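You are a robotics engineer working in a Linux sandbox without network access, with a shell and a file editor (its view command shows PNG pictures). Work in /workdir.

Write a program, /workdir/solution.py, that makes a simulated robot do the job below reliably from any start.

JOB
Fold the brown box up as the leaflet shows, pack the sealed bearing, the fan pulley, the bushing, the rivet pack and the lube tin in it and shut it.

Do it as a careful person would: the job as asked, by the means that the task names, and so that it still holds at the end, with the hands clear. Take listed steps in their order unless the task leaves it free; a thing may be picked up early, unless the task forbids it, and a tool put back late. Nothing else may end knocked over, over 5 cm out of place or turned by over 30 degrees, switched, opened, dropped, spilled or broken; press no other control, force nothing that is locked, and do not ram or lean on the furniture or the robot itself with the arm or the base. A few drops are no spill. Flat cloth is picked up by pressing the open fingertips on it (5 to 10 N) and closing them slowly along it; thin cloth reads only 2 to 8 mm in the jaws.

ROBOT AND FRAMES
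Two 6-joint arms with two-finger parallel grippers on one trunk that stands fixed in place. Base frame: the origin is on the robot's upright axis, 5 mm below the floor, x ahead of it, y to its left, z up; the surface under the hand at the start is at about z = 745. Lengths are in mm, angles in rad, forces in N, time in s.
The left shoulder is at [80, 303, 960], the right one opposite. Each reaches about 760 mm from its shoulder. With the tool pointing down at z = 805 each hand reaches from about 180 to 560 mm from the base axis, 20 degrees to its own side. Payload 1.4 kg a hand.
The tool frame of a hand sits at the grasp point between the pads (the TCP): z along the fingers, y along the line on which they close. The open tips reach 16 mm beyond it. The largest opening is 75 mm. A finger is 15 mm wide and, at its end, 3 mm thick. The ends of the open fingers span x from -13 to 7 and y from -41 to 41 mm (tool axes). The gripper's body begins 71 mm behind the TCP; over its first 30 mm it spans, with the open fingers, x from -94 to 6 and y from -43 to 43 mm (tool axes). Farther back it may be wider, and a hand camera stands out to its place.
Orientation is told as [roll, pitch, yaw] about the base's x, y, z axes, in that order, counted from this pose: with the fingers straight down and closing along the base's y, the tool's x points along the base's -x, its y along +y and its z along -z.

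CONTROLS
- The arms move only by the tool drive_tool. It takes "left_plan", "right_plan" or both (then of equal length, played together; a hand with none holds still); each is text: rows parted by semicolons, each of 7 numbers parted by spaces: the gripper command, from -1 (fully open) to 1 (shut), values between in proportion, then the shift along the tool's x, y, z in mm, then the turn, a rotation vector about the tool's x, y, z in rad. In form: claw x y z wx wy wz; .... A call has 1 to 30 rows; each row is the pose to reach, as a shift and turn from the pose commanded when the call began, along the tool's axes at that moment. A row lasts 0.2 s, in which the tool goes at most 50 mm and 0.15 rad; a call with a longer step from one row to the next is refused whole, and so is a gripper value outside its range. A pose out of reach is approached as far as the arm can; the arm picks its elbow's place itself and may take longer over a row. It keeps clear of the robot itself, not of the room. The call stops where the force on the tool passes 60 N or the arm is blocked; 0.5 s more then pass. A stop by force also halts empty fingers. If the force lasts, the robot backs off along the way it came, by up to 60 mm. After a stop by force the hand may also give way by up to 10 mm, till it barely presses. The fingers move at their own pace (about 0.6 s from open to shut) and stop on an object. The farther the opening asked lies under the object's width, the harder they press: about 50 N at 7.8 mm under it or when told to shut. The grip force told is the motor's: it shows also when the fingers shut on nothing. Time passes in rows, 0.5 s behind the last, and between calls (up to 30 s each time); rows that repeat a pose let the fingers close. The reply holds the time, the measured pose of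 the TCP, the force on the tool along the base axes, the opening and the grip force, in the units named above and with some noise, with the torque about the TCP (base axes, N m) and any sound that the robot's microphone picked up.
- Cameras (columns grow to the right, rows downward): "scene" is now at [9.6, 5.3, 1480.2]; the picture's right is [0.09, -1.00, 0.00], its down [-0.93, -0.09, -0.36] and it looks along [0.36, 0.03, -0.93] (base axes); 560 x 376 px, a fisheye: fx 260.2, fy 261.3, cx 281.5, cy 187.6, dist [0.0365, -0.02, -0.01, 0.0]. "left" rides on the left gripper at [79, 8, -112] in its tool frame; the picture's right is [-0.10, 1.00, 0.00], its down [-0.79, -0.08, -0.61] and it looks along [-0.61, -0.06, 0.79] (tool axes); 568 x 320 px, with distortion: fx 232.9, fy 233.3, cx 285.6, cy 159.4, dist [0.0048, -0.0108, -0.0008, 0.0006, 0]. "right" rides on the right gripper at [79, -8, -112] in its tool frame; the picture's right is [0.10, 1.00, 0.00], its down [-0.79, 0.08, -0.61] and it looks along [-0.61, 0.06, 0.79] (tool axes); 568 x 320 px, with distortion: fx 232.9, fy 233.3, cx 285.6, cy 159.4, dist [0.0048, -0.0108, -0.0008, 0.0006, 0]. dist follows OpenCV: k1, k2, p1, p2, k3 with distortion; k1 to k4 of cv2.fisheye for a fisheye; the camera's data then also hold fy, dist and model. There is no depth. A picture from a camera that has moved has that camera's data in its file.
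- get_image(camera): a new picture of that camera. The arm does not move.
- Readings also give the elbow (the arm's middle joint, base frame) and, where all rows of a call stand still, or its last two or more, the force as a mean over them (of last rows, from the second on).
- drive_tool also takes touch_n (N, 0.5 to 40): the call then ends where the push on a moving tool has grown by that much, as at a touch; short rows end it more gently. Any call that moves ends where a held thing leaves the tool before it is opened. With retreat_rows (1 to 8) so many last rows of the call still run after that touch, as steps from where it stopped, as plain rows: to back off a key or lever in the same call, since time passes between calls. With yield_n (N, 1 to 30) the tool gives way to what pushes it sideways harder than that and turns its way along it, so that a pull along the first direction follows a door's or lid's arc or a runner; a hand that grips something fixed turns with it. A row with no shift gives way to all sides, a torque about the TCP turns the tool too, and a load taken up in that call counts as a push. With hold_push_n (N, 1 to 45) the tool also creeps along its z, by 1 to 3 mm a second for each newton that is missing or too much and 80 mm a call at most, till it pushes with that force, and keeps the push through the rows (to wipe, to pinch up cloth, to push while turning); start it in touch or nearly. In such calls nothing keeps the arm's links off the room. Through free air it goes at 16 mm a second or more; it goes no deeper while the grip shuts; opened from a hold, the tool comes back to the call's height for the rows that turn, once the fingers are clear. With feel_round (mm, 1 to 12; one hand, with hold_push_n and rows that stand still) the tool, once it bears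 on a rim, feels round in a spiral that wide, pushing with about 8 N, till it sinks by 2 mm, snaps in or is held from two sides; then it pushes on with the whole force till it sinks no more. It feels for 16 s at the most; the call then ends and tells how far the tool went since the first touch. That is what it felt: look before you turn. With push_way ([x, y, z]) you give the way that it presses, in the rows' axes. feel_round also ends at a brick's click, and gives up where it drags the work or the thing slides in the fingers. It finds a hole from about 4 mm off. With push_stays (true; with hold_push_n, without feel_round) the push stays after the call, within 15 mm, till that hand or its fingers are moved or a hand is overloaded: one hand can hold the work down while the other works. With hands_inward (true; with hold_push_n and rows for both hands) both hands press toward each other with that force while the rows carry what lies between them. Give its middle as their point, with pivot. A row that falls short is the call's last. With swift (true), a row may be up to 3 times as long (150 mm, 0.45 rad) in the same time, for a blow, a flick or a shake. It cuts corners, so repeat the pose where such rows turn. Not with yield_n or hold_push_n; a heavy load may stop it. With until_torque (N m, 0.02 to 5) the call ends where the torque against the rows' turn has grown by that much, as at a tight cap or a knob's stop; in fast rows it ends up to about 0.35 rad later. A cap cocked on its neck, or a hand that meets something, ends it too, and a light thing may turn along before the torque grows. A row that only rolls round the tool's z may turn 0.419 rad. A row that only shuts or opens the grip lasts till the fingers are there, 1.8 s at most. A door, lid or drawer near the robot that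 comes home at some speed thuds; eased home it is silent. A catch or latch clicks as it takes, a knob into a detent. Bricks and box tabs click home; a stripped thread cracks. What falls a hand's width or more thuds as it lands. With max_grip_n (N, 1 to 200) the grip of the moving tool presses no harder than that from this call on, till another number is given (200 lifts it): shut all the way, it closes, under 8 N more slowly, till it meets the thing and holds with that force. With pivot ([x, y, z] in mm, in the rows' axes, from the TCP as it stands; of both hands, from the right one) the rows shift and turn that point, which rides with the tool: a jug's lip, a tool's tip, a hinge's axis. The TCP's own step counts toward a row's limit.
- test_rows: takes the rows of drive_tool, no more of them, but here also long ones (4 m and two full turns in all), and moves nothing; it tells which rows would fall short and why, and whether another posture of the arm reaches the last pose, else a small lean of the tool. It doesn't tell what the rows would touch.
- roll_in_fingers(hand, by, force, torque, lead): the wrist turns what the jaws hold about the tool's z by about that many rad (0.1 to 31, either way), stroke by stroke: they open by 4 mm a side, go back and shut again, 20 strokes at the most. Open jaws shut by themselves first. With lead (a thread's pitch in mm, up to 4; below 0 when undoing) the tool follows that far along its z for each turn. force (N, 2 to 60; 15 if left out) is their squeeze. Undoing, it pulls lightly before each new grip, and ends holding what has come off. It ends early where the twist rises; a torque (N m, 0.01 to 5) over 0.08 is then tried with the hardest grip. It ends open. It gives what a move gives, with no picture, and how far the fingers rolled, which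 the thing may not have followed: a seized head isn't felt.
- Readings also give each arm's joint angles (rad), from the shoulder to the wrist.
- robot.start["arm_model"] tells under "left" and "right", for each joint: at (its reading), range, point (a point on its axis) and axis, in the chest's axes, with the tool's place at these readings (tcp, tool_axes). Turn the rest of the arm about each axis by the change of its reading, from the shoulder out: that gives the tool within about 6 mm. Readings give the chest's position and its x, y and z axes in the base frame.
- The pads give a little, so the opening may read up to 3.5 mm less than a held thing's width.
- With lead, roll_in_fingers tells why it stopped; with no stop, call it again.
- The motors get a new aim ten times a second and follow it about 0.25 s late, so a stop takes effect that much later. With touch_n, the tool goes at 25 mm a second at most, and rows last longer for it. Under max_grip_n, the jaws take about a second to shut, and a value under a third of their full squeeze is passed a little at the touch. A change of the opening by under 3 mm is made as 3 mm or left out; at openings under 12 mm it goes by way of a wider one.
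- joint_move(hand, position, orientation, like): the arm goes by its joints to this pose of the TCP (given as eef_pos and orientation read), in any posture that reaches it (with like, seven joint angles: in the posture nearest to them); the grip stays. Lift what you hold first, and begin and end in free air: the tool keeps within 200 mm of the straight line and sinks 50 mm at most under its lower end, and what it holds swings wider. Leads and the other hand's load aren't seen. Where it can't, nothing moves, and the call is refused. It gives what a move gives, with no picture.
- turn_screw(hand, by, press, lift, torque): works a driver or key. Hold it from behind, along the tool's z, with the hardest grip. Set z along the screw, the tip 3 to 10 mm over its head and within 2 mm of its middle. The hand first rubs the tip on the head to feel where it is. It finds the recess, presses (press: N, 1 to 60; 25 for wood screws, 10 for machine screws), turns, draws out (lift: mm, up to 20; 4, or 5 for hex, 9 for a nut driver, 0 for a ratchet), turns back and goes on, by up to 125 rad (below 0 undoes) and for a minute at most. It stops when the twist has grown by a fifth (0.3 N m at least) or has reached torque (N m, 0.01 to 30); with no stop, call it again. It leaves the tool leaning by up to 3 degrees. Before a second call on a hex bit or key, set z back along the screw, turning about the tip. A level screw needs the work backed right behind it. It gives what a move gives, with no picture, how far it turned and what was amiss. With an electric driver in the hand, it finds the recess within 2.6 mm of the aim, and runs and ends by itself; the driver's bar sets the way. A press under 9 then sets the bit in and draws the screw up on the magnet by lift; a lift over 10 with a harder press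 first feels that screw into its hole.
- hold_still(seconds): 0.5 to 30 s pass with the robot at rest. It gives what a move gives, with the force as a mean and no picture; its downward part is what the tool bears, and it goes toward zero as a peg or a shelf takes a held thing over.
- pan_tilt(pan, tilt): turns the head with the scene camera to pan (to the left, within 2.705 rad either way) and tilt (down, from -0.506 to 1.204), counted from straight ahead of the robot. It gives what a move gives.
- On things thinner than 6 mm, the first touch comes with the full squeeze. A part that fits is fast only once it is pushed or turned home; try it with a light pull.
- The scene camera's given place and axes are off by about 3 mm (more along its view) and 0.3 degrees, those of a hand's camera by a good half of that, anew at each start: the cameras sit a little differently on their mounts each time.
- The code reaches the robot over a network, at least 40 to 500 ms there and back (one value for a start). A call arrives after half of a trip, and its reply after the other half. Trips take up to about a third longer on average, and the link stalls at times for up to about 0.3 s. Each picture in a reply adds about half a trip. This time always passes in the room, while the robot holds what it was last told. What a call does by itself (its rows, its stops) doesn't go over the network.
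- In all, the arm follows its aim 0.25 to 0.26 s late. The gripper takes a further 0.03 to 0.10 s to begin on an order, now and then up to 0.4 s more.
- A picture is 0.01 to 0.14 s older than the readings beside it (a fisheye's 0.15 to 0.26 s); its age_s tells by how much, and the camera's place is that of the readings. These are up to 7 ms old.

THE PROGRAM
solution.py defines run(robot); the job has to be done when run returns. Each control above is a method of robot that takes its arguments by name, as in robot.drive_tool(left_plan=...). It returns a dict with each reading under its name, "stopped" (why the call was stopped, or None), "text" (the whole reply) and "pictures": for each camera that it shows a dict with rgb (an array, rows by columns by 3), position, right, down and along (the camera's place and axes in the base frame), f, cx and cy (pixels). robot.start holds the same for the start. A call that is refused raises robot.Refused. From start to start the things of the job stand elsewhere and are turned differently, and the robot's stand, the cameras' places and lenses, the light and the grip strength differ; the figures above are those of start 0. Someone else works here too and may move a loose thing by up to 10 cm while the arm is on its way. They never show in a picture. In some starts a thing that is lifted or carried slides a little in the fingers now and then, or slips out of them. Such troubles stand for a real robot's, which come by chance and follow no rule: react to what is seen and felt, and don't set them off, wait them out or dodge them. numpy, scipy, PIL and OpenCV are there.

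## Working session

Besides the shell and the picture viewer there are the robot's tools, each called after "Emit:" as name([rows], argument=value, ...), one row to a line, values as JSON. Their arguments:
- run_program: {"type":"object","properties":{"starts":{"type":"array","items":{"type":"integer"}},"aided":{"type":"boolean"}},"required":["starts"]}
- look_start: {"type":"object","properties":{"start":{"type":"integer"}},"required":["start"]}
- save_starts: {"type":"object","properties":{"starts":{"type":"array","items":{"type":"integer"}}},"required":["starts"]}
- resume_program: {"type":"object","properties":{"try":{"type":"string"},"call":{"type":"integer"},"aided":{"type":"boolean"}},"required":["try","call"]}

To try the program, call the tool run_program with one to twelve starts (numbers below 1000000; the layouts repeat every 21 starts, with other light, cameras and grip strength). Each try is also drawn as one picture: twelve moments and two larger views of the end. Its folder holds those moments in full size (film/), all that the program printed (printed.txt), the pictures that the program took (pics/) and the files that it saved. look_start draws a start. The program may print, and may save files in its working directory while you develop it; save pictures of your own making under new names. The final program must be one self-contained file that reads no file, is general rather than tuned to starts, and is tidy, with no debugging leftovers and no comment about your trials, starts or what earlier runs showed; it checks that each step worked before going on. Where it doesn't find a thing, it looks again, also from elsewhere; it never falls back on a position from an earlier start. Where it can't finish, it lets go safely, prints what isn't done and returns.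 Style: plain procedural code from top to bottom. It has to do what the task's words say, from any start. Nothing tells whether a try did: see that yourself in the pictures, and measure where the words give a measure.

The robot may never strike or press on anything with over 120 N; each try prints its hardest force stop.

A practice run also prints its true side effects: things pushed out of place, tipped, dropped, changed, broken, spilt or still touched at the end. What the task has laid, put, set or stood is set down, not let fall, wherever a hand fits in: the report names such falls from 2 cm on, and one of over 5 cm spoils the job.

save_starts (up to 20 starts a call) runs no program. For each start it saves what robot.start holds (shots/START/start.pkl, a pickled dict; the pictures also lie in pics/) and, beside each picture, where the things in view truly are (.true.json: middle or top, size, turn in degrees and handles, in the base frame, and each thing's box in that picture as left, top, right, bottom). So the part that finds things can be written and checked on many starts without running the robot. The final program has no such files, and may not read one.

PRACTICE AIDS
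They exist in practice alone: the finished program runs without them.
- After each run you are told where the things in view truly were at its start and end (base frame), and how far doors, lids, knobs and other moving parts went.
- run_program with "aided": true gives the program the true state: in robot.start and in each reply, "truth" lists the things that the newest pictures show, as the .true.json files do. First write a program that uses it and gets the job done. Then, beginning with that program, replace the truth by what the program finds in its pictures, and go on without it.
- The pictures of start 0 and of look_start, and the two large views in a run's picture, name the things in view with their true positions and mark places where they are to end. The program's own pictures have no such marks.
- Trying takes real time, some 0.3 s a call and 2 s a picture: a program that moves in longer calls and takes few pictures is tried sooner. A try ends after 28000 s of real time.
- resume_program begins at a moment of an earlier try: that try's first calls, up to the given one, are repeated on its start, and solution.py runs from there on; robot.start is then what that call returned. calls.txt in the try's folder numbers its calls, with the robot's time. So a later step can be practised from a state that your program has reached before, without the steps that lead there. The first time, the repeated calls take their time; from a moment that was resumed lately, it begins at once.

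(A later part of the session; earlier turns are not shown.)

```bash
cd /workdir && wc -l src/*.py && cat src/a_base.py src/e_move.py
```

```text
    77 src/a_base.py
   135 src/b_arm.py
   119 src/c_box.py
   169 src/d_room.py
   227 src/e_move.py
   272 src/f_see.py
   188 src/g_find.py
   216 src/g_look.py
   279 src/h_carry.py
   209 src/i_work.py
   450 src/j_fold.py
    92 src/k_run.py
  2433 total
"""Fold the spares box, pack the five parts into it and shut it.

Lengths are in mm, forces in N, angles in rad. The box frame has its origin in the middle of the
floor panel, y toward the lid and z up. Most geometry functions also take stacks of their arguments.
"""
import re
from itertools import product
from types import SimpleNamespace

import cv2
import numpy as np
from scipy.spatial.transform import Rotation

EX, EY, EZ = np.eye(3)
TOOL_DOWN = np.diag([-1.0, 1.0, -1.0])
DEG = np.pi / 180

world = SimpleNamespace()


class Failed(Exception):
    """A step could not be completed."""


# ---------------------------------------------------------------- geometry

def vec(*values):
    return np.array(values, float)


def norm(v):
    return np.sqrt(dot(v, v))


def dot(a, b):
    return (a * b).sum(-1)


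def unit(v):
    return v / np.maximum(norm(v), 1e-9)[..., None]


def cross(a, b):
    return a[..., [1, 2, 0]] * b[..., [2, 0, 1]] - a[..., [2, 0, 1]] * b[..., [1, 2, 0]]


def apply(R, v):
    return (R @ v[..., None])[..., 0]


def inverse(R):
    return np.swapaxes(R, -1, -2)


def blend(a, b, angle):
    """The direction that lies at this angle from a toward b."""
    return np.cos(angle)[..., None] * a + np.sin(angle)[..., None] * b


def rot(vector):
    angle = norm(vector)[..., None, None]
    K = cross(np.eye(3), unit(vector)[..., None, :])
    return np.eye(3) + np.sin(angle) * K + (1 - np.cos(angle)) * (K @ K)


def turn(axis, angle):
    return rot(axis * np.asarray(angle)[..., None])


def rotvec(R):
    return Rotation.from_matrix(R).as_rotvec()


def wrap(angle):
    return (angle + np.pi) % (2 * np.pi) - np.pi


# ---------------------------------------------------------------- motion

REST_JOINTS = vec(-0.15, -0.45, 2.25, 1.25, np.pi / 2, 0)


def call(name, **arguments):
    reply = getattr(world.robot, name)(**arguments)
    if "left_eef_pos" in reply:
        for arm in world.arms:
            read_arm(arm, reply)
    world.clicks += str(reply.get("heard")).count("click")
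    world.last = reply  # DEV
    note_truth(reply)  # DEV
    [log("HEARD", line) for line in reply["text"].split("\n") if re.search("sound|hear|click|thud", line)]  # DEV
    return reply


def friction_lead(arm, load, way):
    """How far the command has to run ahead for each joint to move the given way."""
    learnt = np.where(way > 0, arm.extra[0], arm.extra[1])
    return way * (FRICTION + LOAD_FRICTION * np.abs(load)) + learnt


def plan_commands(arm, joints, gaps, forces):
    """Joint commands that allow for friction, sag and the force to be exerted."""
    weight, push = joint_loads(arm, joints, forces)
    push = push / np.maximum(strain(arm, joints, push), 1)[:, None]
    at, way, run, ways = true_joints(arm), arm.way, np.zeros(6), []
    for q, rising in zip(joints, np.diff(norm(push), prepend=np.inf) > 0.5):
        moving = np.abs(q - at) > 0.0015
        run = np.where(moving, np.where(np.sign(q - at) == way, run, 0) + np.abs(q - at), run)
        way = np.where(moving, np.sign(q - at), 0 if rising else way)
        at = np.where(moving, q, at)
        ways.append(way)
    lead = friction_lead(arm, weight + push, np.array(ways)) + push / STIFFNESS
    read = joints - joint_error(world.x[arm.cal], weight + STIFFNESS * lead)
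    low = np.maximum(arm.limits[:, 0] + 0.01, [-3, -3, FOREARM_BEND + 0.1, -3, 0, -3])
    commands = np.c_[np.clip(read + lead, low, arm.limits[:, 1] - 0.01), gaps]
    return SimpleNamespace(commands=commands, way=way, run=run, read=read[-1])


def send_rows(arms, commands, **options):
    """Play joint commands (rows by arms by 7) in one call; returns how many of them were played."""
    plans = {}
    for k, arm in enumerate(arms):
        (p0, R0), (p, R) = chain(arm, arm.command)[:2], chain(arm, commands[:, k, :6])[:2]
        rows = np.c_[np.clip(1 - commands[:, k, 6] / 37.5, -1, 1), (p - p0) @ R0, rotvec(R0.T @ R)]
        plans[arm.hand + "_plan"] = ";".join(" ".join("%.5f" % v for v in row) for row in rows)
    reply = call("drive_tool", **plans, **options)
    why = reply["stopped"] or " ".join(key for key in reply if "out of reach" in key)
    row = re.search(r"stopped in row (\d+)", why)
    played = min(int(row[1]), len(commands)) if row else len(commands)
    for k, arm in enumerate(arms):
        arm.command, arm.gap = commands[played - 1, k, :6], commands[played - 1, k, 6]
    if why:
        log("CUT", why, [reply[key] for key in reply if "out of reach" in key])  # DEV
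        reply = call("hold_still", seconds=1)
        for arm in arms:
            recover_command(arm, reply)
        if reply["stopped"] and ("left the tool" not in why or any(arm.load for arm in arms)):
            raise Failed("a move was cut short: " + why)
    return played


def recover_command(arm, reply):
    """After a stop, work out the pose that the robot now aims at from the force that it reads."""
    p, _, points, axes = chain(arm, arm.q)
    torque = 1e-3 * cross(axes, p - points) @ reply[arm.hand + "_contact_force"] \
        + axes @ reply[arm.hand + "_wrist_torque"]
    arm.command, arm.in_step = arm.q - torque / STIFFNESS, False
    arm.aim = here(arm)


def send_commands(arms, commands, **options):
    """Play joint commands, with as many rows between them and in as many calls as it takes."""
    while len(commands):
        knots = np.concatenate([[[np.r_[arm.command, arm.gap] for arm in arms]], commands])
        size = np.abs(np.diff(knots[..., :6], axis=0)).max((1, 2)) / 0.2
        for k, arm in enumerate(arms):
            p, R = chain(arm, knots[:, k, :6])[:2]
            size = np.maximum.reduce([size, norm(np.diff(p, axis=0)) / 47,
                                      norm(rotvec(inverse(R[:-1]) @ R[1:])) / 0.142])
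        rows = np.concatenate([np.linspace(a, b, int(s) + 2)[1:] for a, b, s in zip(knots, knots[1:], size)])
        commands = rows[send_rows(arms, rows[:30], **options):]


def play_joints(tracks, hold=0, free=False, **options):
    """Follow (arm, joints, gaps, forces) tracks together. Free moves also teach the joint friction."""
    arms = [track[0] for track in tracks]
    plans = [plan_commands(*track) for track in tracks]
    rows = np.arange(max(len(plan.commands) for plan in plans) + hold)
    send_commands(arms, np.stack([plan.commands.take(rows, 0, mode="clip") for plan in plans], 1), **options)
    for arm, plan in zip(arms, plans):
        arm.way = plan.way
        if free and arm.in_step:
            change = 0.4 * np.clip(plan.read - arm.q, -0.02, 0.02) * (plan.run > 0.03)
            arm.extra = arm.extra + [change * (plan.way > 0), change * (plan.way < 0)]


def track(arm, path):
    p, R, gaps, forces = (values[0] for values in stack([path]))
    joints = true_joints_for(arm, p, R)
    if joint_margin(arm, joints).min() < -0.2:
        raise Failed("a pose is out of the %s arm's reach" % arm.hand)
    return arm, joints, gaps, forces


def play(arm, path, **options):
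    """Follow a path of (position, axes, gap, force) points, one every 0.2 s."""
    play_joints([track(arm, path)], **options)
    arm.aim = path[-1]


def place(point, R, tool, gap, force=np.zeros(3)):
    """The path point that has this point of the tool at that point of the room."""
    return point - R @ tool, R, gap, np.r_[force, tool]


def between(start, end, count):
    turning = rotvec(end[1] @ start[1].T)
    return [(start[0] + (end[0] - start[0]) * t, rot(turning * t) @ start[1],
             start[2] + (end[2] - start[2]) * t, start[3] + (end[3] - start[3]) * t)
            for t in np.arange(1, count + 1) / count]


def through(start, points, step):
    """A path from a start (left out) through the points, in steps of about this length."""
    path = [start]
    for end in points:
        last = path[-1]
        size = max(norm(end[0] - last[0]), 80 * norm(rotvec(end[1] @ last[1].T))) / step
        path += between(last, end, int(max(size, norm(end[3][:3] - last[3][:3]) / 9)) + 1)
    return path[1:]


def here(arm):
    return (*tool_pose(arm), arm.gap, NO_FORCE)


def shifted(point, shift, gap=None):
    return point[0] + shift, point[1], point[2] if gap is None else gap, np.r_[0, 0, 0, point[3][3:]]


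def move(arm, *points, step=15.0, **options):
    play(arm, through(arm.aim, points, step), **options)


def grip(arm, gap, force):
    """Work the fingers alone; returns the opening that they come to."""
    rows = np.array([[np.r_[arm.command, gap]]] * 5)
    rows[0, 0, 5] -= 0.008 * (arm.way[5] or 1)          # a row that moves does not wait for the jaws
    send_rows([arm], rows, max_grip_n=force)
    arm.aim = (*arm.aim[:2], gap, arm.aim[3])
    return arm.read_gap


def joint_line(knots, step):
    return np.concatenate([np.linspace(a, b, int(np.abs(b - a).max() / step) + 2)[1:]
                           for a, b in zip(knots, knots[1:])])


def find_route(arm, start, goal, gap, blocks):
    """Joint-space corners of a clear route; near its ends it may pass as close as they lie."""
    ends = np.array([start, goal])
    room, tips = clearance(arm, ends, gap, blocks), true_chain(arm, ends)[0]

    def clear(a, b):
        q = joint_line([a, b], 0.04)
        away = norm(true_chain(arm, q)[0][:, None] - tips)
        wanted = np.minimum((np.minimum(room, 12) - 4 + 0.2 * away).min(1), 25)
        return (clearance(arm, q, gap, blocks) > wanted).all()

    if clear(start, goal):
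        return [start, goal]
    lifts = [np.zeros(6), vec(0, -0.2, 0.05, 0.1, 0, 0), vec(0, -0.45, 0.15, 0.15, 0, 0)]
    firsts, lasts = ([q for q in (np.clip(end + lift, *(arm.limits + [0.15, -0.15]).T) for lift in lifts)
                      if clear(end, q)] for end in ends)
    random = np.random.default_rng(0)
    for spread in (0, 0.2, 0.4, 0.7):
        vias = start + (goal - start) * random.uniform(0.2, 0.8, (60, 1)) \
            + spread * (random.normal(size=(60, 6)) - [0, 1.2, 0, 0, 0, 0])
        vias = vias[(joint_margin(arm, vias) > 0.1) & (clearance(arm, vias, gap, blocks) > 30)]
        middles = [[q] for q in sorted(vias, key=lambda q: norm(q - ends).sum())[:12]] if spread else [[]]
        for middle, first, last in product(middles, firsts, lasts):
            knots = [first] + middle + [last]
            if all(clear(a, b) for a, b in zip(knots, knots[1:])):
                return [start] + knots + [goal]
    raise Failed("the %s arm has no clear route" % arm.hand)


def travel_joints(arm, goal, gap=None):
    gap = arm.gap if gap is None else gap
    route = find_route(arm, true_joints(arm), goal, max(gap, arm.read_gap), everything_but(arm))
    joints = joint_line(route, 0.01)
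    p, R = true_chain(arm, joints)[:2]
    steps = np.maximum.reduce([norm(np.diff(p, axis=0)) / 40, np.abs(np.diff(joints, axis=0)).max(1) / 0.16,
                               norm(np.diff(R, axis=0).reshape(-1, 9)) / 0.17])
    rows = np.r_[np.nonzero(np.diff(np.floor(np.r_[0, np.cumsum(steps)] + 0.5)))[0], -1]
    play_joints([(arm, joints[rows], np.full(len(rows), gap), NO_FORCE)], hold=1, free=True)
    arm.aim = (p[-1], R[-1], gap, NO_FORCE)


def travel(arm, point):
    """Go to a point in free air by a clear route."""
    travel_joints(arm, true_joints_for(arm, *point[:2]), point[2])


def at_rest(arm):
    return np.abs(true_joints(arm) - REST_JOINTS).max() < 0.15


def rest(arm):
    if not at_rest(arm):
        travel_joints(arm, REST_JOINTS)
    if not arm.in_step:
        take_control(arm)


def take_control(arm):
    """Make the robot's own idea of the commanded pose known, by commanding the present one."""
    p, R = arm.read_p + 5 * EZ, arm.read_R
    call("joint_move", hand=arm.hand, position=p.tolist(),
         orientation=Rotation.from_matrix(R @ TOOL_DOWN).as_euler("xyz").tolist())
    arm.command, arm.in_step = solve_joints(arm, p, R), True
    arm.aim = here(arm)
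```

```bash
cd /workdir && cat src/h_carry.py src/k_run.py
```

```text
# ---------------------------------------------------------------- carrying parts

PAD = vec(-4, 0, 7)             # the middle of what the pads hold of a low part
GRASP_PITCHES = vec(-33, -22, -10, 5, 15, 25, 34, 42) * DEG
HEADINGS = np.arange(0, 360, 15) * DEG
FREE_INSIDE = vec(-83, -64), vec(83, 82)        # what the lid's wings and flap leave free of the box
CORNER_SPOTS = vec((-44, 52), (44, 52), (-44, -34), (44, -34))


def fingertip(y=0.0, pitch=1.0):
    """The lowest point of a finger whose pad is at this y, in the tool frame."""
    return vec(1 + 6 * np.clip(pitch / 0.1, -1, 1), y, 16)


def base_of(part):
    return part.centre - part.size[2] / 2 * EZ


def grasp_point(option, gap, lift=0.0):
    """The fingertips are just over the ground on either side of a part whose base is at the option's place."""
    *base, heading, pitch = option
    R = hand_axes(blend(EX, EY, heading), pitch)
    return place(base + (2.5 + lift + R[2] @ (PAD - fingertip(0, pitch))) * EZ, R, PAD, gap)


def grasp_task(spots, pitch, gap):
    """Reaching down to one of these (base, heading, cost) spots."""
    costs = {(*base, heading, pitch): cost + abs(pitch - 0.3) / 2 for base, heading, cost in spots}
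    return list(costs), lambda *option: [grasp_point(option, gap, lift) for lift in (65, 0)], \
        lambda *option: costs[option]


def pick_spots(part):
    headings = part.yaw + vec(90, 270) * DEG if part.size[0] > part.size[1] else HEADINGS
    return [(base_of(part), heading, 0) for heading in headings]


def pick_gap(part):
    return min(part.size[1] + (12 if in_box(part.centre) else 26), 75.0)


def in_box(point):
    origin, R = box_pose()
    return (np.abs((point - origin) @ R)[:2] < (100, 90)).all()


def low_route(arm, part, corners):
    """A carried part's path by these points, no higher than it has to be, and the height of that."""
    knots = np.array([true_joints_for(arm, *point[:2]) for point in corners])
    blocks, lifts = everything_but(arm, part.name), vec(20, 42, 68, 100, 150, 200, 260)
    if joint_margin(arm, knots).min() < 0.04 or clearance(arm, knots[1:-1], part.size[1], BODY_BLOCKS).min(initial=9) < 6:
        return np.inf, None
    p, R = true_chain(arm, joint_line(knots, 0.05))[:2]
    points = p * [1, 1, 0] + (corners[-1][0][2] + lifts[:, None, None]) * EZ
    q = true_joints_for(arm, points, R)
    underside = (points + R @ PAD - 9 * EZ)[..., None, :] + (part.size[0] / 2 + 4) * blend(EX, EY, HEADINGS[::2])
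    blocked = (clearance(arm, q, part.size[1], blocks) < 4) | (distance(underside, blocks).min(-1) < 13)
    levels = (blocked * np.arange(1, len(lifts) + 1)[:, None]).max(0)
    levels = np.maximum.reduce([np.pad(levels, 1)[k:k + len(p)] for k in range(3)])
    levels = np.minimum(np.maximum.accumulate(levels), np.maximum.accumulate(levels[::-1])[::-1])
    if levels.max() == len(lifts) or joint_margin(arm, q[levels, range(len(p))]).min() < 0:
        return np.inf, None
    path = [(*pose, *corners[-1][2:]) for pose in zip(points[levels, range(len(p))], R)]
    return lifts[levels.max()], [shifted(corners[0], (path[0][0] - corners[0][0]) * EZ)] + path


def carrying_route(arm, part, pick, put):
    """The straight route, or one that passes between the raised lid and the robot if that is lower."""
    start, goal = grasp_point(pick, 0.0), grasp_point(put, 0.0)
    best, near_side = low_route(arm, part, [start, goal]), world.front_arm.side
    for lane, x, heading in product(([80], [160], [240, 70], [300, 50]), (165, 185), HEADINGS[::2]):
        if best[0] <= 100 or not world.tray_ready:
            break
        corners = [grasp_point((*box_point(near_side * x, y, 40), heading, 0.0), 0.0) for y in lane]
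        if all(clearance(arm, true_joints_for(arm, *point[:2]), part.size[1], card_blocks()) > 8 for point in corners):
            best = min(best, low_route(arm, part, [start, *corners, goal]), key=lambda route: route[0])
    return best


def plan_transfer(part, spots):
    """The best arm, pick option and put option for taking a part to one of these spots, or None."""
    plans, blocks = [], part_blocks(part.name) + card_blocks(flat_panels())
    for pitch in GRASP_PITCHES if spots else ():
        for first, arm, pick in ranked(*grasp_task(pick_spots(part), pitch, pick_gap(part)), blocks=blocks):
            for second, _, put in ranked(*grasp_task(spots, pitch, part.size[1] + 2), [arm], blocks):
                plans.append((min(first, second) + 0.2 * (first + second), arm, pick, put))
    best, best_value = None, -np.inf
    for rating, arm, pick, put in sorted(plans, key=lambda plan: -plan[0]):
        if rating > best_value:
            height, path = carrying_route(arm, part, pick, put)
            if rating - max(height - 70, 0) / 200 > best_value:
                best, best_value = (arm, pick, put, path), rating - max(height - 70, 0) / 200
    best and log("carry", best[3] and max(p[0][2] for p in best[3]) - table_height(), round(best_value, 2))  # DEV
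    return best


def outline_of(part, yaw):
    """Level steps from a part's middle to its rim."""
    rim = blend(EX, EY, np.arange(8) * np.pi / 4)
    return (rim.round() if part.size[0] > part.size[1] else rim) * part.size / 2 @ turn(EZ, -yaw)


def rim_distance(part, heading):
    if part.size[0] == part.size[1]:
        return part.size[0] / 2
    return 0.5 / (np.abs(blend(EX, EY, heading - part.yaw)) / part.size).max()


def room_inside(points):
    """How far a part's outline keeps within the free space of the box."""
    origin, R = box_pose()
    local = ((points - origin) @ R)[..., :2]
    return np.minimum(local - FREE_INSIDE[0], FREE_INSIDE[1] - local).min((-1, -2))


def spots_in_box(part):
    """The bushing belongs in the middle and the other parts round it."""
    homes = CORNER_SPOTS.mean(0, keepdims=True) if part.name == "bushing" else CORNER_SPOTS
    others, spots = part_blocks(part.name), []
    for home, offset in product(homes, vec(*product((-6, 0, 6), repeat=2))):
        base = box_point(*(home + offset), CARD / 2)
        outlines = base + 5 * EZ + outline_of(part, HEADINGS + np.pi / 2)
        rooms = np.minimum(room_inside(outlines), distance(outlines, others).min(-1) - 3)
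        spots += [(base, heading, norm(offset) / 60 + max(5 - room, 0) / 20)
                  for heading, room in zip(HEADINGS, rooms) if room > 0]
    return spots


def spots_on_table(part, cost_of, avoid=()):
    """The best free places on the table that the arm nearest to a part gets to."""
    bases = level_grid(vec(450, 0, table_height()), vec(330, 750), 25).reshape(-1, 3)
    reach = norm((bases - min(world.arms, key=lambda arm: norm(part.centre - arm.shoulder)).shoulder)[:, :2])
    rims = bases[:, None] + 60 * blend(EX, EY, HEADINGS[::3])
    cards = [block(point * [1, 1, 0] + table_height() * EZ, (0, 0, 0))
             for point in card_points(world.x, SLAB_POINTS[::4], SLAB_PANEL[::4])]
    room = distance(bases, cards + card_blocks() + part_blocks(part.name) + fixed_blocks() + list(avoid))
    costs = cost_of(bases) + np.maximum(100 - room, 0) / 100 + np.maximum(np.abs(reach - 420) - 80, 0) / 200
    costs[(room < 55) | (np.abs(reach - 430) > 200) | (off_table(rims).max(-1) > 1)] = np.inf
    spots = []
    while len(spots) < 400 and np.isfinite(costs.min()):
        spots += [(bases[costs.argmin()], heading, costs.min()) for heading in HEADINGS[::2]]
        costs[norm(bases - spots[-1][0]) < 40] = np.inf
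    return [(base, heading, cost - spots[0][2]) for base, heading, cost in spots]


def look_for(arm, part, reach):
    """Find a part anew in a hand's view; returns None if it is not within reach of its place."""
    found = find_part(take_view(arm), part.name, base_of(part), reach,
                      CARD_COLOUR if in_box(part.centre) else TABLE_COLOUR)
    log("see", part.name, "%.2f" % found.score, (found.centre - part.centre)[:2], found.size[1].round(), part_error(found))  # DEV
    return found if found.score > 0.45 else None


def confirm(arm, part):
    """The part as a hand above it sees it, provided that it still lies about where it was."""
    found = look_for(arm, part, 25) or look_for(arm, part, 130)
    if not found:
        world.mistakes.append(world.parts.pop(part.name))
        raise Failed("the %s is not where it was seen" % part.name)
    found.yaw = part.yaw + wrap(2 * (found.yaw - part.yaw)) / 2 * (part.size[0] > part.size[1])
    world.parts[part.name] = found
    if norm(found.centre - part.centre) > 15 or abs(found.yaw - part.yaw) > 20 * DEG:
        raise Failed("the %s has moved" % part.name)
    return found


def transfer(part, arm, pick, put, path):
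    """Pick a part up and set it down as planned."""
    travel(arm, grasp_point(pick, pick_gap(part), 65))
    yaw, part = part.yaw, confirm(arm, part)
    pick = (*base_of(part), pick[3] + part.yaw - yaw, pick[4])
    move(arm, grasp_point(pick, pick_gap(part), 30), grasp_point(pick, pick_gap(part)), step=10, free=True, hold=1)
    show(arm, "at", fingertip(0, pick[4]))  # DEV
    width = min(grip(arm, 0.0, 12 if part.name == "rivet pack" else 25) for _ in range(2))
    log("width", width)  # DEV
    if abs(width + 1 - PARTS[part.name][0][1]) > 10:
        raise Failed("the jaws did not get the %s" % part.name)
    arm.load = world.parts.pop(part.name)
    move(arm, shifted(arm.aim, 18 * EZ), *path, step=30)
    if arm.read_gap < 0.7 * width:
        raise Failed("the %s slipped from the jaws" % part.name)
    p, R, _, force = grasp_point(put, 0.0)
    move(arm, grasp_point(put, 0.0, 5), step=8)
    move(arm, (p, R, 0.0, force - np.r_[2 * EZ, 0, 0, 0]), step=2, hold=1)
    show(arm, "put", fingertip(0, pick[4]))  # DEV
    arm.load = None
    part.centre, part.yaw = put[:3] + part.size[2] / 2 * EZ, part.yaw + put[3] - pick[3]
    grip(arm, min(arm.read_gap + 9, 75), 20)
    move(arm, shifted(arm.aim, 25 * EZ), shifted(arm.aim, 55 * EZ), shifted(arm.aim, 70 * EZ, 75.0), step=10, hold=1)
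    found = look_for(arm, part, 25)
    if found:
        world.parts[part.name] = found
    rest(arm)
    search_parts()


def drag(part):
    """Hook the shut fingertips behind a part that the jaws cannot take, and draw it to a handier distance."""
    arm = min(world.arms, key=lambda arm: norm(part.centre - arm.shoulder))
    outward = (part.centre - arm.shoulder) * [1, 1, 0]
    obstacles = card_blocks() + part_blocks(part.name) + fixed_blocks()

    def at(option, share, press):
        length, heading, tilt, roll = option
        R, way = hand_axes(unit(cross(EZ, outward)), tilt) @ turn(EZ, roll), blend(EX, EY, heading)
        behind = rim_distance(part, heading) + 12 + 8 * np.cos(tilt)
        return place(base_of(part) + (share * length - behind) * way + 8 * EZ, R,
                     vec(0, 0, 16) - np.sign(R[2]) * [6, 3, 0], 0.0, -press * EZ)

    def keys(*option):
        return [shifted(at(option, 0, 0), 55 * EZ), at(option, 0, 3), at(option, 1, 3)]

    def cost(length, heading, tilt, roll):
        gain = abs(norm(outward) - 430) - abs(norm(outward + length * blend(EX, EY, heading)) - 430)
        return (120 - gain) / 200 + abs(tilt) / 2 + abs(roll) / 8

    options = []
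    for length, heading in product((45, 80, 120), HEADINGS):
        way = base_of(part) + np.linspace(15, length - 10, 5)[:, None] * blend(EX, EY, heading)
        if cost(length, heading, 0, 0) < 0.5 and distance(way, obstacles).min() > part.size[0] / 2 + 10 \
                and off_table(way[-1] + 50 * blend(EX, EY, HEADINGS)).max() < 1:
            options += product([length], [heading], vec(-20, 10, 30, 42, 50, 57, 64, 70) * DEG,
                               vec(-100, -75, -45, 0, 45, 75, 100) * DEG)
    if not options or in_box(part.centre):
        raise Failed("there is no room to move the " + part.name)
    _, option = choose("draw the %s nearer" % part.name, options, keys, cost, [arm], part_blocks(part.name))
    travel(arm, keys(*option)[0])
    part = confirm(arm, part)
    move(arm, at(option, 0, 0), at(option, 0, 3), step=7, hold=1, max_grip_n=20)
    show(arm, "hook", arm.aim[3][3:])  # DEV
    move(arm, at(option, 1, 3), at(option, 0.9, 0), shifted(at(option, 0.9, 0), 55 * EZ), step=7)
    part.centre = part.centre + (option[0] - 12) * blend(EX, EY, option[1])
    rest(arm)


def make_room(needed):
    """Put the loose parts that lie in these blocks aside; returns whether that could be done."""
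    x = world.x.copy()
    x[POSE], x[CREASES] = world.work_pose, 0
    work_place = [block(point, (0, 0, 0)) for point in card_points(x, SLAB_POINTS[::4], SLAB_PANEL[::4])] + needed
    for name in loose_parts():
        part = world.parts[name]
        if distance(base_of(part) + 5 * EZ, needed) < part.size[0] / 2:
            plan = plan_transfer(part, spots_on_table(
                part, lambda bases: np.maximum(130 - distance(bases, work_place), 0) / 100
                + norm(bases - part.centre) / 600, needed))
            if not plan:
                world.unmovable.add(name)
                return False
            log("park", name, plan[0].hand[0], vec(*plan[1]), vec(*plan[2]))  # DEV
            transfer(part, *plan)
    return True


def take_stock():
    """With both arms at rest, see how the box and the parts stand."""
    def sort_out():
        world.packed |= {part.name for part in world.parts.values()
                         if room_inside(part.centre + outline_of(part, part.yaw)) > -8 and world.tray_ready}

    sort_out()
    scan_table(look()[0], loose_parts())
    search_parts()
    sort_out()


def pack(name):
    """Put a part in the box, or else where the arm at the box's front gets it more easily."""
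    part = world.parts[name]
    plan = plan_transfer(part, spots_in_box(part)) or plan_transfer(part, spots_on_table(
        part, lambda bases: np.abs(norm((bases - world.front_arm.shoulder)[:, :2]) - 420) / 300))
    if plan:
        log("pack", name, plan[0].hand[0], vec(*plan[1]), vec(*plan[2]))  # DEV
        transfer(part, *plan)
    else:
        drag(part)
    take_stock()


# ---------------------------------------------------------------- the job

def let_go():
    """Set down what a hand still holds, and take both hands out of the way."""
    for arm in world.arms:
        if not at_rest(arm):
            arm.aim, held, arm.load = here(arm), arm.load and arm.read_gap > 20, None
            if held:
                move(arm, shifted(arm.aim, (table_height() + 20 - arm.aim[0][2]) * EZ), step=5)
            grip(arm, min(arm.read_gap + 16, 75), 20)
            backs = [shifted(arm.aim, 45 * EZ - length * arm.aim[1][:, 2]) for length in (20, 60)]
            if arm.aim[0][2] < table_height() + 150:
                move(arm, max(backs, key=lambda point: min(joint_margin(arm, true_joints_for(arm, *point[:2])), 0.1)))
    world.doubts = dict.fromkeys(list(PANELS)[1:], 7 * DEG)
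    for arm in sorted(world.arms, key=lambda arm: -arm.read_p[2]):
        rest(arm)


def achieve(what, done, action, tries=6):
    """Repeat an action till it is seen to have worked."""
    for _ in range(tries):
        if done():
            return
        checkpoint(what)  # DEV
        try:
            action()
        except Failed as trouble:
            print("%s: %s" % (what, trouble))
            log("TROUBLE", trouble)  # DEV
            let_go()
            take_stock()
    if not done():
        raise Failed("could not " + what)


def fold(name, least, action):
    achieve("fold the " + name, lambda: angle_of(name) > least * DEG, action)


def fold_tray():
    world.work_pose[0] = 410
    for name in sorted(WALLS[:2], key=lambda name: -plan_hands(pinch_task(name, 48, 31 * DEG), None, (), [])[0]):
        fold(name, 72, lambda: fold_panel(name, 140 * DEG))
    for name in FRONT_EARS:
        fold(name, 70, lambda: fold_ear(name, 147 * DEG))
    for name in ("left back ear", "right back ear"):
        fold(name, 76, lambda: fold_ear(name, (110 if angle_of(name) < 40 * DEG else 162) * DEG))


def fold_front():
    world.work_pose[0] = 435
    achieve("lift the inner wall", lambda: angle_of(*FRONT) > 12 * DEG, lift_inner_wall)
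    fold("front wall", 30, raise_front)
    achieve("lock the inner wall", lambda: world.locked and angle_of("front wall") > 75 * DEG, roll_hem)


def fold_lid():
    for name in ("left wing", "right wing"):
        fold(name, 84, lambda: fold_panel(name, 160 * DEG))
    fold("flap", 48, lambda: fold_panel("flap", 100 * DEG))
    achieve("lift the lid", lambda: angle_of("back wall", "lid") > 14 * DEG, lift_lid)
    achieve("raise the back wall", lambda: angle_of("back wall", "lid") > 42 * DEG, raise_back)


def pack_parts():
    world.work_pose[0] = 450
    place_for_shutting()
    world.tray_ready = True
    for name in sorted(PARTS, key=lambda name: (name != "bushing",
                                                -norm(world.parts[name].centre - world.front_arm.shoulder))):
        achieve("pack the " + name, lambda: name in world.packed, lambda: pack(name), 9)


def shut_box():
    achieve("shut the lid", lambda: angle_of("back wall", "lid") > 170 * DEG, shut_lid)


def run(robot):
    begin(robot)
    steps = [("finding the things", survey), ("folding the sides and ears", fold_tray),
             ("folding the front wall", fold_front), ("folding the back wall and lid", fold_lid),
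             ("packing the parts", pack_parts), ("shutting the box", shut_box)]
    try:
        while steps:
            steps[0][1]()
            steps.pop(0)
    except (Failed, robot.Refused) as trouble:
        print("Stopped, %s. Not done: %s." % (trouble, ", ".join(name for name, _ in steps)))
        try:
            let_go()
        except (Failed, robot.Refused) as more:
            print("The hands are not fully clear:", more)
```

```bash
cd /workdir && cat src/i_work.py
```

```text
# ---------------------------------------------------------------- placing the box and the hands

HOLD_GAP = 60.0
GOOD_RATING = 2.6
PITCHES = np.arange(-20, 41, 10) * DEG


def holding(spots, press):
    """The task of pressing both fingertips on flat card, at one of these places in the box frame."""
    def keys(x, y, heading, pitch):
        point = place(box_point(x, y, CARD / 2), hand_axes(blend(EX, EY, heading), pitch),
                      fingertip(0, pitch), HOLD_GAP, -press * EZ)
        return [shifted(point, 70 * EZ), shifted(point, 0), point]

    options = [(*spot, heading, pitch) for spot, heading, pitch
               in product(spots, np.arange(0, 360, 30) * DEG, vec(-20, 15, 35) * DEG)]
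    return options, keys, lambda x, y, *_: spots[x, y]


def swept_blocks(arm, points):
    return [ball for p, R, _, _ in points for ball in arm_blocks(arm, true_joints_for(arm, p, R))]


def plan_hands(task, helping, moving, parts):
    """The best rating, arm and options for a task and for the other hand's task that helps it."""
    best = 0, None, None, None
    for rating, arm, option in ranked(*task, blocks=parts, touched=card_blocks(moving), count=5):
        if not helping:
            return rating, arm, option, None
        if best[0] > rating - 0.1:
            break
        keys = task[1](*option)
        guarded = [ball for p, R, gap, force in keys
                   for ball in guard_blocks(arm, true_joints_for(arm, p, R), gap, force)]
        blocks = parts + card_blocks(flat_panels()) + swept_blocks(arm, keys)
        for second, _, help_option in ranked(*helping, [other(arm)], blocks, guarded=guarded):
            both = max(min(rating, second) + 0.2 * (rating + second - 6), 0.01)
            if both > best[0]:
                best = both, arm, option, help_option
    return best


def pose_change(start, end):
    return np.concatenate([(end - start)[..., :2], wrap(end - start)[..., 2:]], -1)


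def pose_distance(start, end):
    return norm(pose_change(start, end) * [1, 0.7, 170])


def card_on_way(poses, count):
    """Points of the card at so many stages of a slide to each of these poses."""
    stages = world.x[POSE] + np.linspace(0, pose_change(world.x[POSE], poses), count)
    origin, R = box_pose()
    points = (card_points(world.x, SLAB_POINTS[::4], SLAB_PANEL[::4]) - origin) @ R
    return points @ turn(EZ, -stages[..., 2]) + (stages * [1, 1, 0] + origin * EZ)[..., None, :]


def reachable_poses():
    """The present pose and those that the box can be slid to, each with a cost."""
    poses = world.work_pose + vec(*product(range(-150, 121, 25), range(-320, 321, 40), np.arange(-50, 51, 10) * DEG))
    points = card_on_way(poses, 4)
    room = distance(points, fixed_blocks()).min(-1)
    overhang = (off_table(points[-1]) * (points[-1, ..., 2] < table_height() + 6)).max(-1)
    usable = (room.min(0) > np.minimum(room[0], 20) - 2) & (room[-1] > 20) & (overhang < 30)
    in_way = sum((norm(points[1:, usable] - world.parts[name].centre).min((0, 2)) < 52)
                 * (20 if name in world.unmovable else 0.1) for name in loose_parts())
    poses, effort = np.vstack([world.x[POSE], poses[usable]]), 0.2 if upright_walls() else 3
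    return poses, pose_distance(poses, world.work_pose) / 200 + np.r_[0, in_way + np.full(usable.sum(), effort)]


def best_pose(tasks, rating_here):
    """Where the box had best be for one hand's task or for both hands' tasks."""
    poses, costs = reachable_poses()
    shapes = [(*stack([keys(*option) for option in options])[:2], vec(*[cost(*option) for option in options]))
              for options, keys, cost in tasks]

    def in_reach(pose, arm, p, R, option_costs):
        change, origin = pose_change(poses[0], pose), box_pose()[0]
        turning = turn(EZ, change[2])
        ease = joint_ease(arm, true_joints_for(arm, (p - origin) @ turning.T + origin + change * [1, 1, 0],
                                               turning @ R))
        return ((2 + np.minimum(ease, 1) - option_costs) * (ease > 0)).max()

    hopes, best, best_value, trials = GOOD_RATING - costs, poses[0], -9, 0
    while trials < 30 and hopes.max() > best_value + 0.02:
        k = hopes.argmax()
        reach = vec(*[[in_reach(poses[k], arm, *shape) for arm in world.arms] for shape in shapes])
        bound = np.minimum(reach[0], reach[1:, ::-1].min(0, initial=3)).max()
        if bound > 0 and bound - costs[k] < hopes[k] - 0.01:
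            hopes[k] = bound - costs[k]
            continue
        if bound > 0:
            world.x[POSE] = poses[k]
            rating, trials = min(rating_here(), GOOD_RATING), trials + 1
            world.x[POSE] = poses[0]
            if rating > 0 and rating - costs[k] > best_value:
                best, best_value = poses[k], rating - costs[k]
            hopes = np.minimum(hopes, max(rating, 1.5) + pose_distance(poses, poses[k]) / 60 - costs)
        hopes[k] = -np.inf
    return best


def upright_walls():
    return [name for name in WALLS if angle_of(name) > 70 * DEG]


def slide_box(pose):
    """Take the box to this x, y and yaw: by an upright wall or, while it has none, by pressing on its floor."""
    start, origin, walls = world.x[POSE], box_pose()[0].copy(), upright_walls()
    change = pose_change(start, pose)

    def at(option, share, held=True):
        wall, along, flip, pitch = option
        if walls:
            angle = angle_of(walls[wall])
            p, R, gap, force = crease_point(walls[wall], option[1:], 0, polar(26, angle), angle - 88 * DEG,
                                            0.0 if held else 26.0)
        else:
            p, R, gap, force = crease_point(WALLS[wall], option[1:], 0, (-100, CARD / 2), 0.0, 75.0, (0, -12 * held))
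        turning = turn(EZ, share * change[2])
        return origin + share * change * [1, 1, 0] + turning @ (p - origin), turning @ R, gap, force

    def keys(*option):
        return [shifted(at(option, 0, False), 55 * EZ)] + [at(option, share) for share in (0, 0.5, 1)]

    options = [(wall, *option) for wall in range(len(walls or WALLS)) for option in crease_options((-45, 0, 45))]
    arm, option = choose("slide the box", options, keys, lambda _, *option: crease_cost(*option),
                         blocks=part_blocks(*world.packed), touched=card_blocks(FRONT))
    travel(arm, keys(*option)[0])
    move(arm, at(option, 0, False), step=10, free=True)
    move(arm, at(option, 0), hold=4, max_grip_n=25)
    move(arm, *[at(option, share) for share in np.linspace(0, 1, 7)[1:]], step=10, hold=2, free=bool(walls))
    move(arm, at(option, 1, False), hold=3)
    move_box(start + change)
    move(arm, shifted(arm.aim, 40 * EZ), shifted(arm.aim, 70 * EZ, 75.0), step=12)
    leave(arm)


def place_box(tasks, rating_here):
    for _ in range(4):
        pose = best_pose(tasks, rating_here)
        if pose_distance(world.x[POSE], pose) < 8:
            break
        log("slide", pose * [1, 1, 1 / DEG])  # DEV
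        if make_room([block(point, (0, 0, 0), pad=15) for point in card_on_way(pose, 4)[1:].reshape(-1, 3)]):
            slide_box(pose)


def plan_work(what, task, helping=None, moving=()):
    """The arm and the options for a task and its helping task, with the parts that hinder them put aside."""
    unhindered, arm, option, _ = plan_hands(task, helping, moving, [])
    plan = plan_hands(task, helping, moving, part_blocks())
    if plan[0] < min(unhindered, GOOD_RATING) - 0.2:
        make_room(swept_blocks(arm, task[1](*option)))
        plan = plan_hands(task, helping, moving, part_blocks())
    if not plan[0]:
        raise Failed("the arms have no room to " + what)
    log("plan", what, plan[1].hand[0], np.round(plan[2], 1).tolist(), np.round(plan[3] or [], 1).tolist(), round(plan[0] - 2, 2))  # DEV
    return plan[1:]


def take_places(what, task, helping=None, moving=(), placed=False):
    """Place the box for a task, put the helping hand in its place and bring the other to its start."""
    if not placed:
        place_box([task, helping] if helping else [task], lambda: plan_hands(task, helping, moving, [])[0])
    arm, option, help_option = plan_work(what, task, helping, moving)
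    if helping:
        first, *others = helping[1](*help_option)
        travel(other(arm), first)
        move(other(arm), *others)
    travel(arm, task[1](*option)[0])
    look(arm)
    return arm, option


def work(arm, points, step=6.0, **options):
    """Follow a path while the holding hand leans against its sideways force."""
    path, holder = through(arm.aim, points, step), other(arm)
    p, R, gap, force = holder.aim
    leaning = [(p, R, gap, np.r_[-0.8 * point[3][:2], force[2:]]) for point in path]
    play_joints([track(arm, path), track(holder, leaning)], **options)
    arm.aim, holder.aim = path[-1], leaning[-1]


def bend(arm, points, stride=5):
    """Work along points a few at a time, and adjust their forces by how far the hand lags or leads."""
    effort, efforts = 1.0, []
    for first in range(0, len(points), stride):
        work(arm, [(p, R, gap, force * np.repeat((effort, 1), 3))
                   for p, R, gap, force in points[first:first + stride]], 9)
        q = true_joints(arm)
        push = joint_loads(arm, q, arm.aim[3])[1]
        lag = push @ (true_joints_for(arm, *arm.aim[:2]) - q) / (push @ (push / STIFFNESS) + 0.02)
        efforts.append("%.1f %s" % (effort * (1 + lag), trs(world.last)))  # DEV
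        effort = np.clip(effort * (1 + 0.7 * lag), 0.4, 1.8)
    log(" | ".join(efforts))  # DEV


def leave(arm):
    """Take both hands away from the box."""
    rest(arm)
    holder = other(arm)
    if not at_rest(holder):
        move(holder, shifted(holder.aim, 0), shifted(holder.aim, 70 * EZ), step=20)
        rest(holder)
    take_stock()
```

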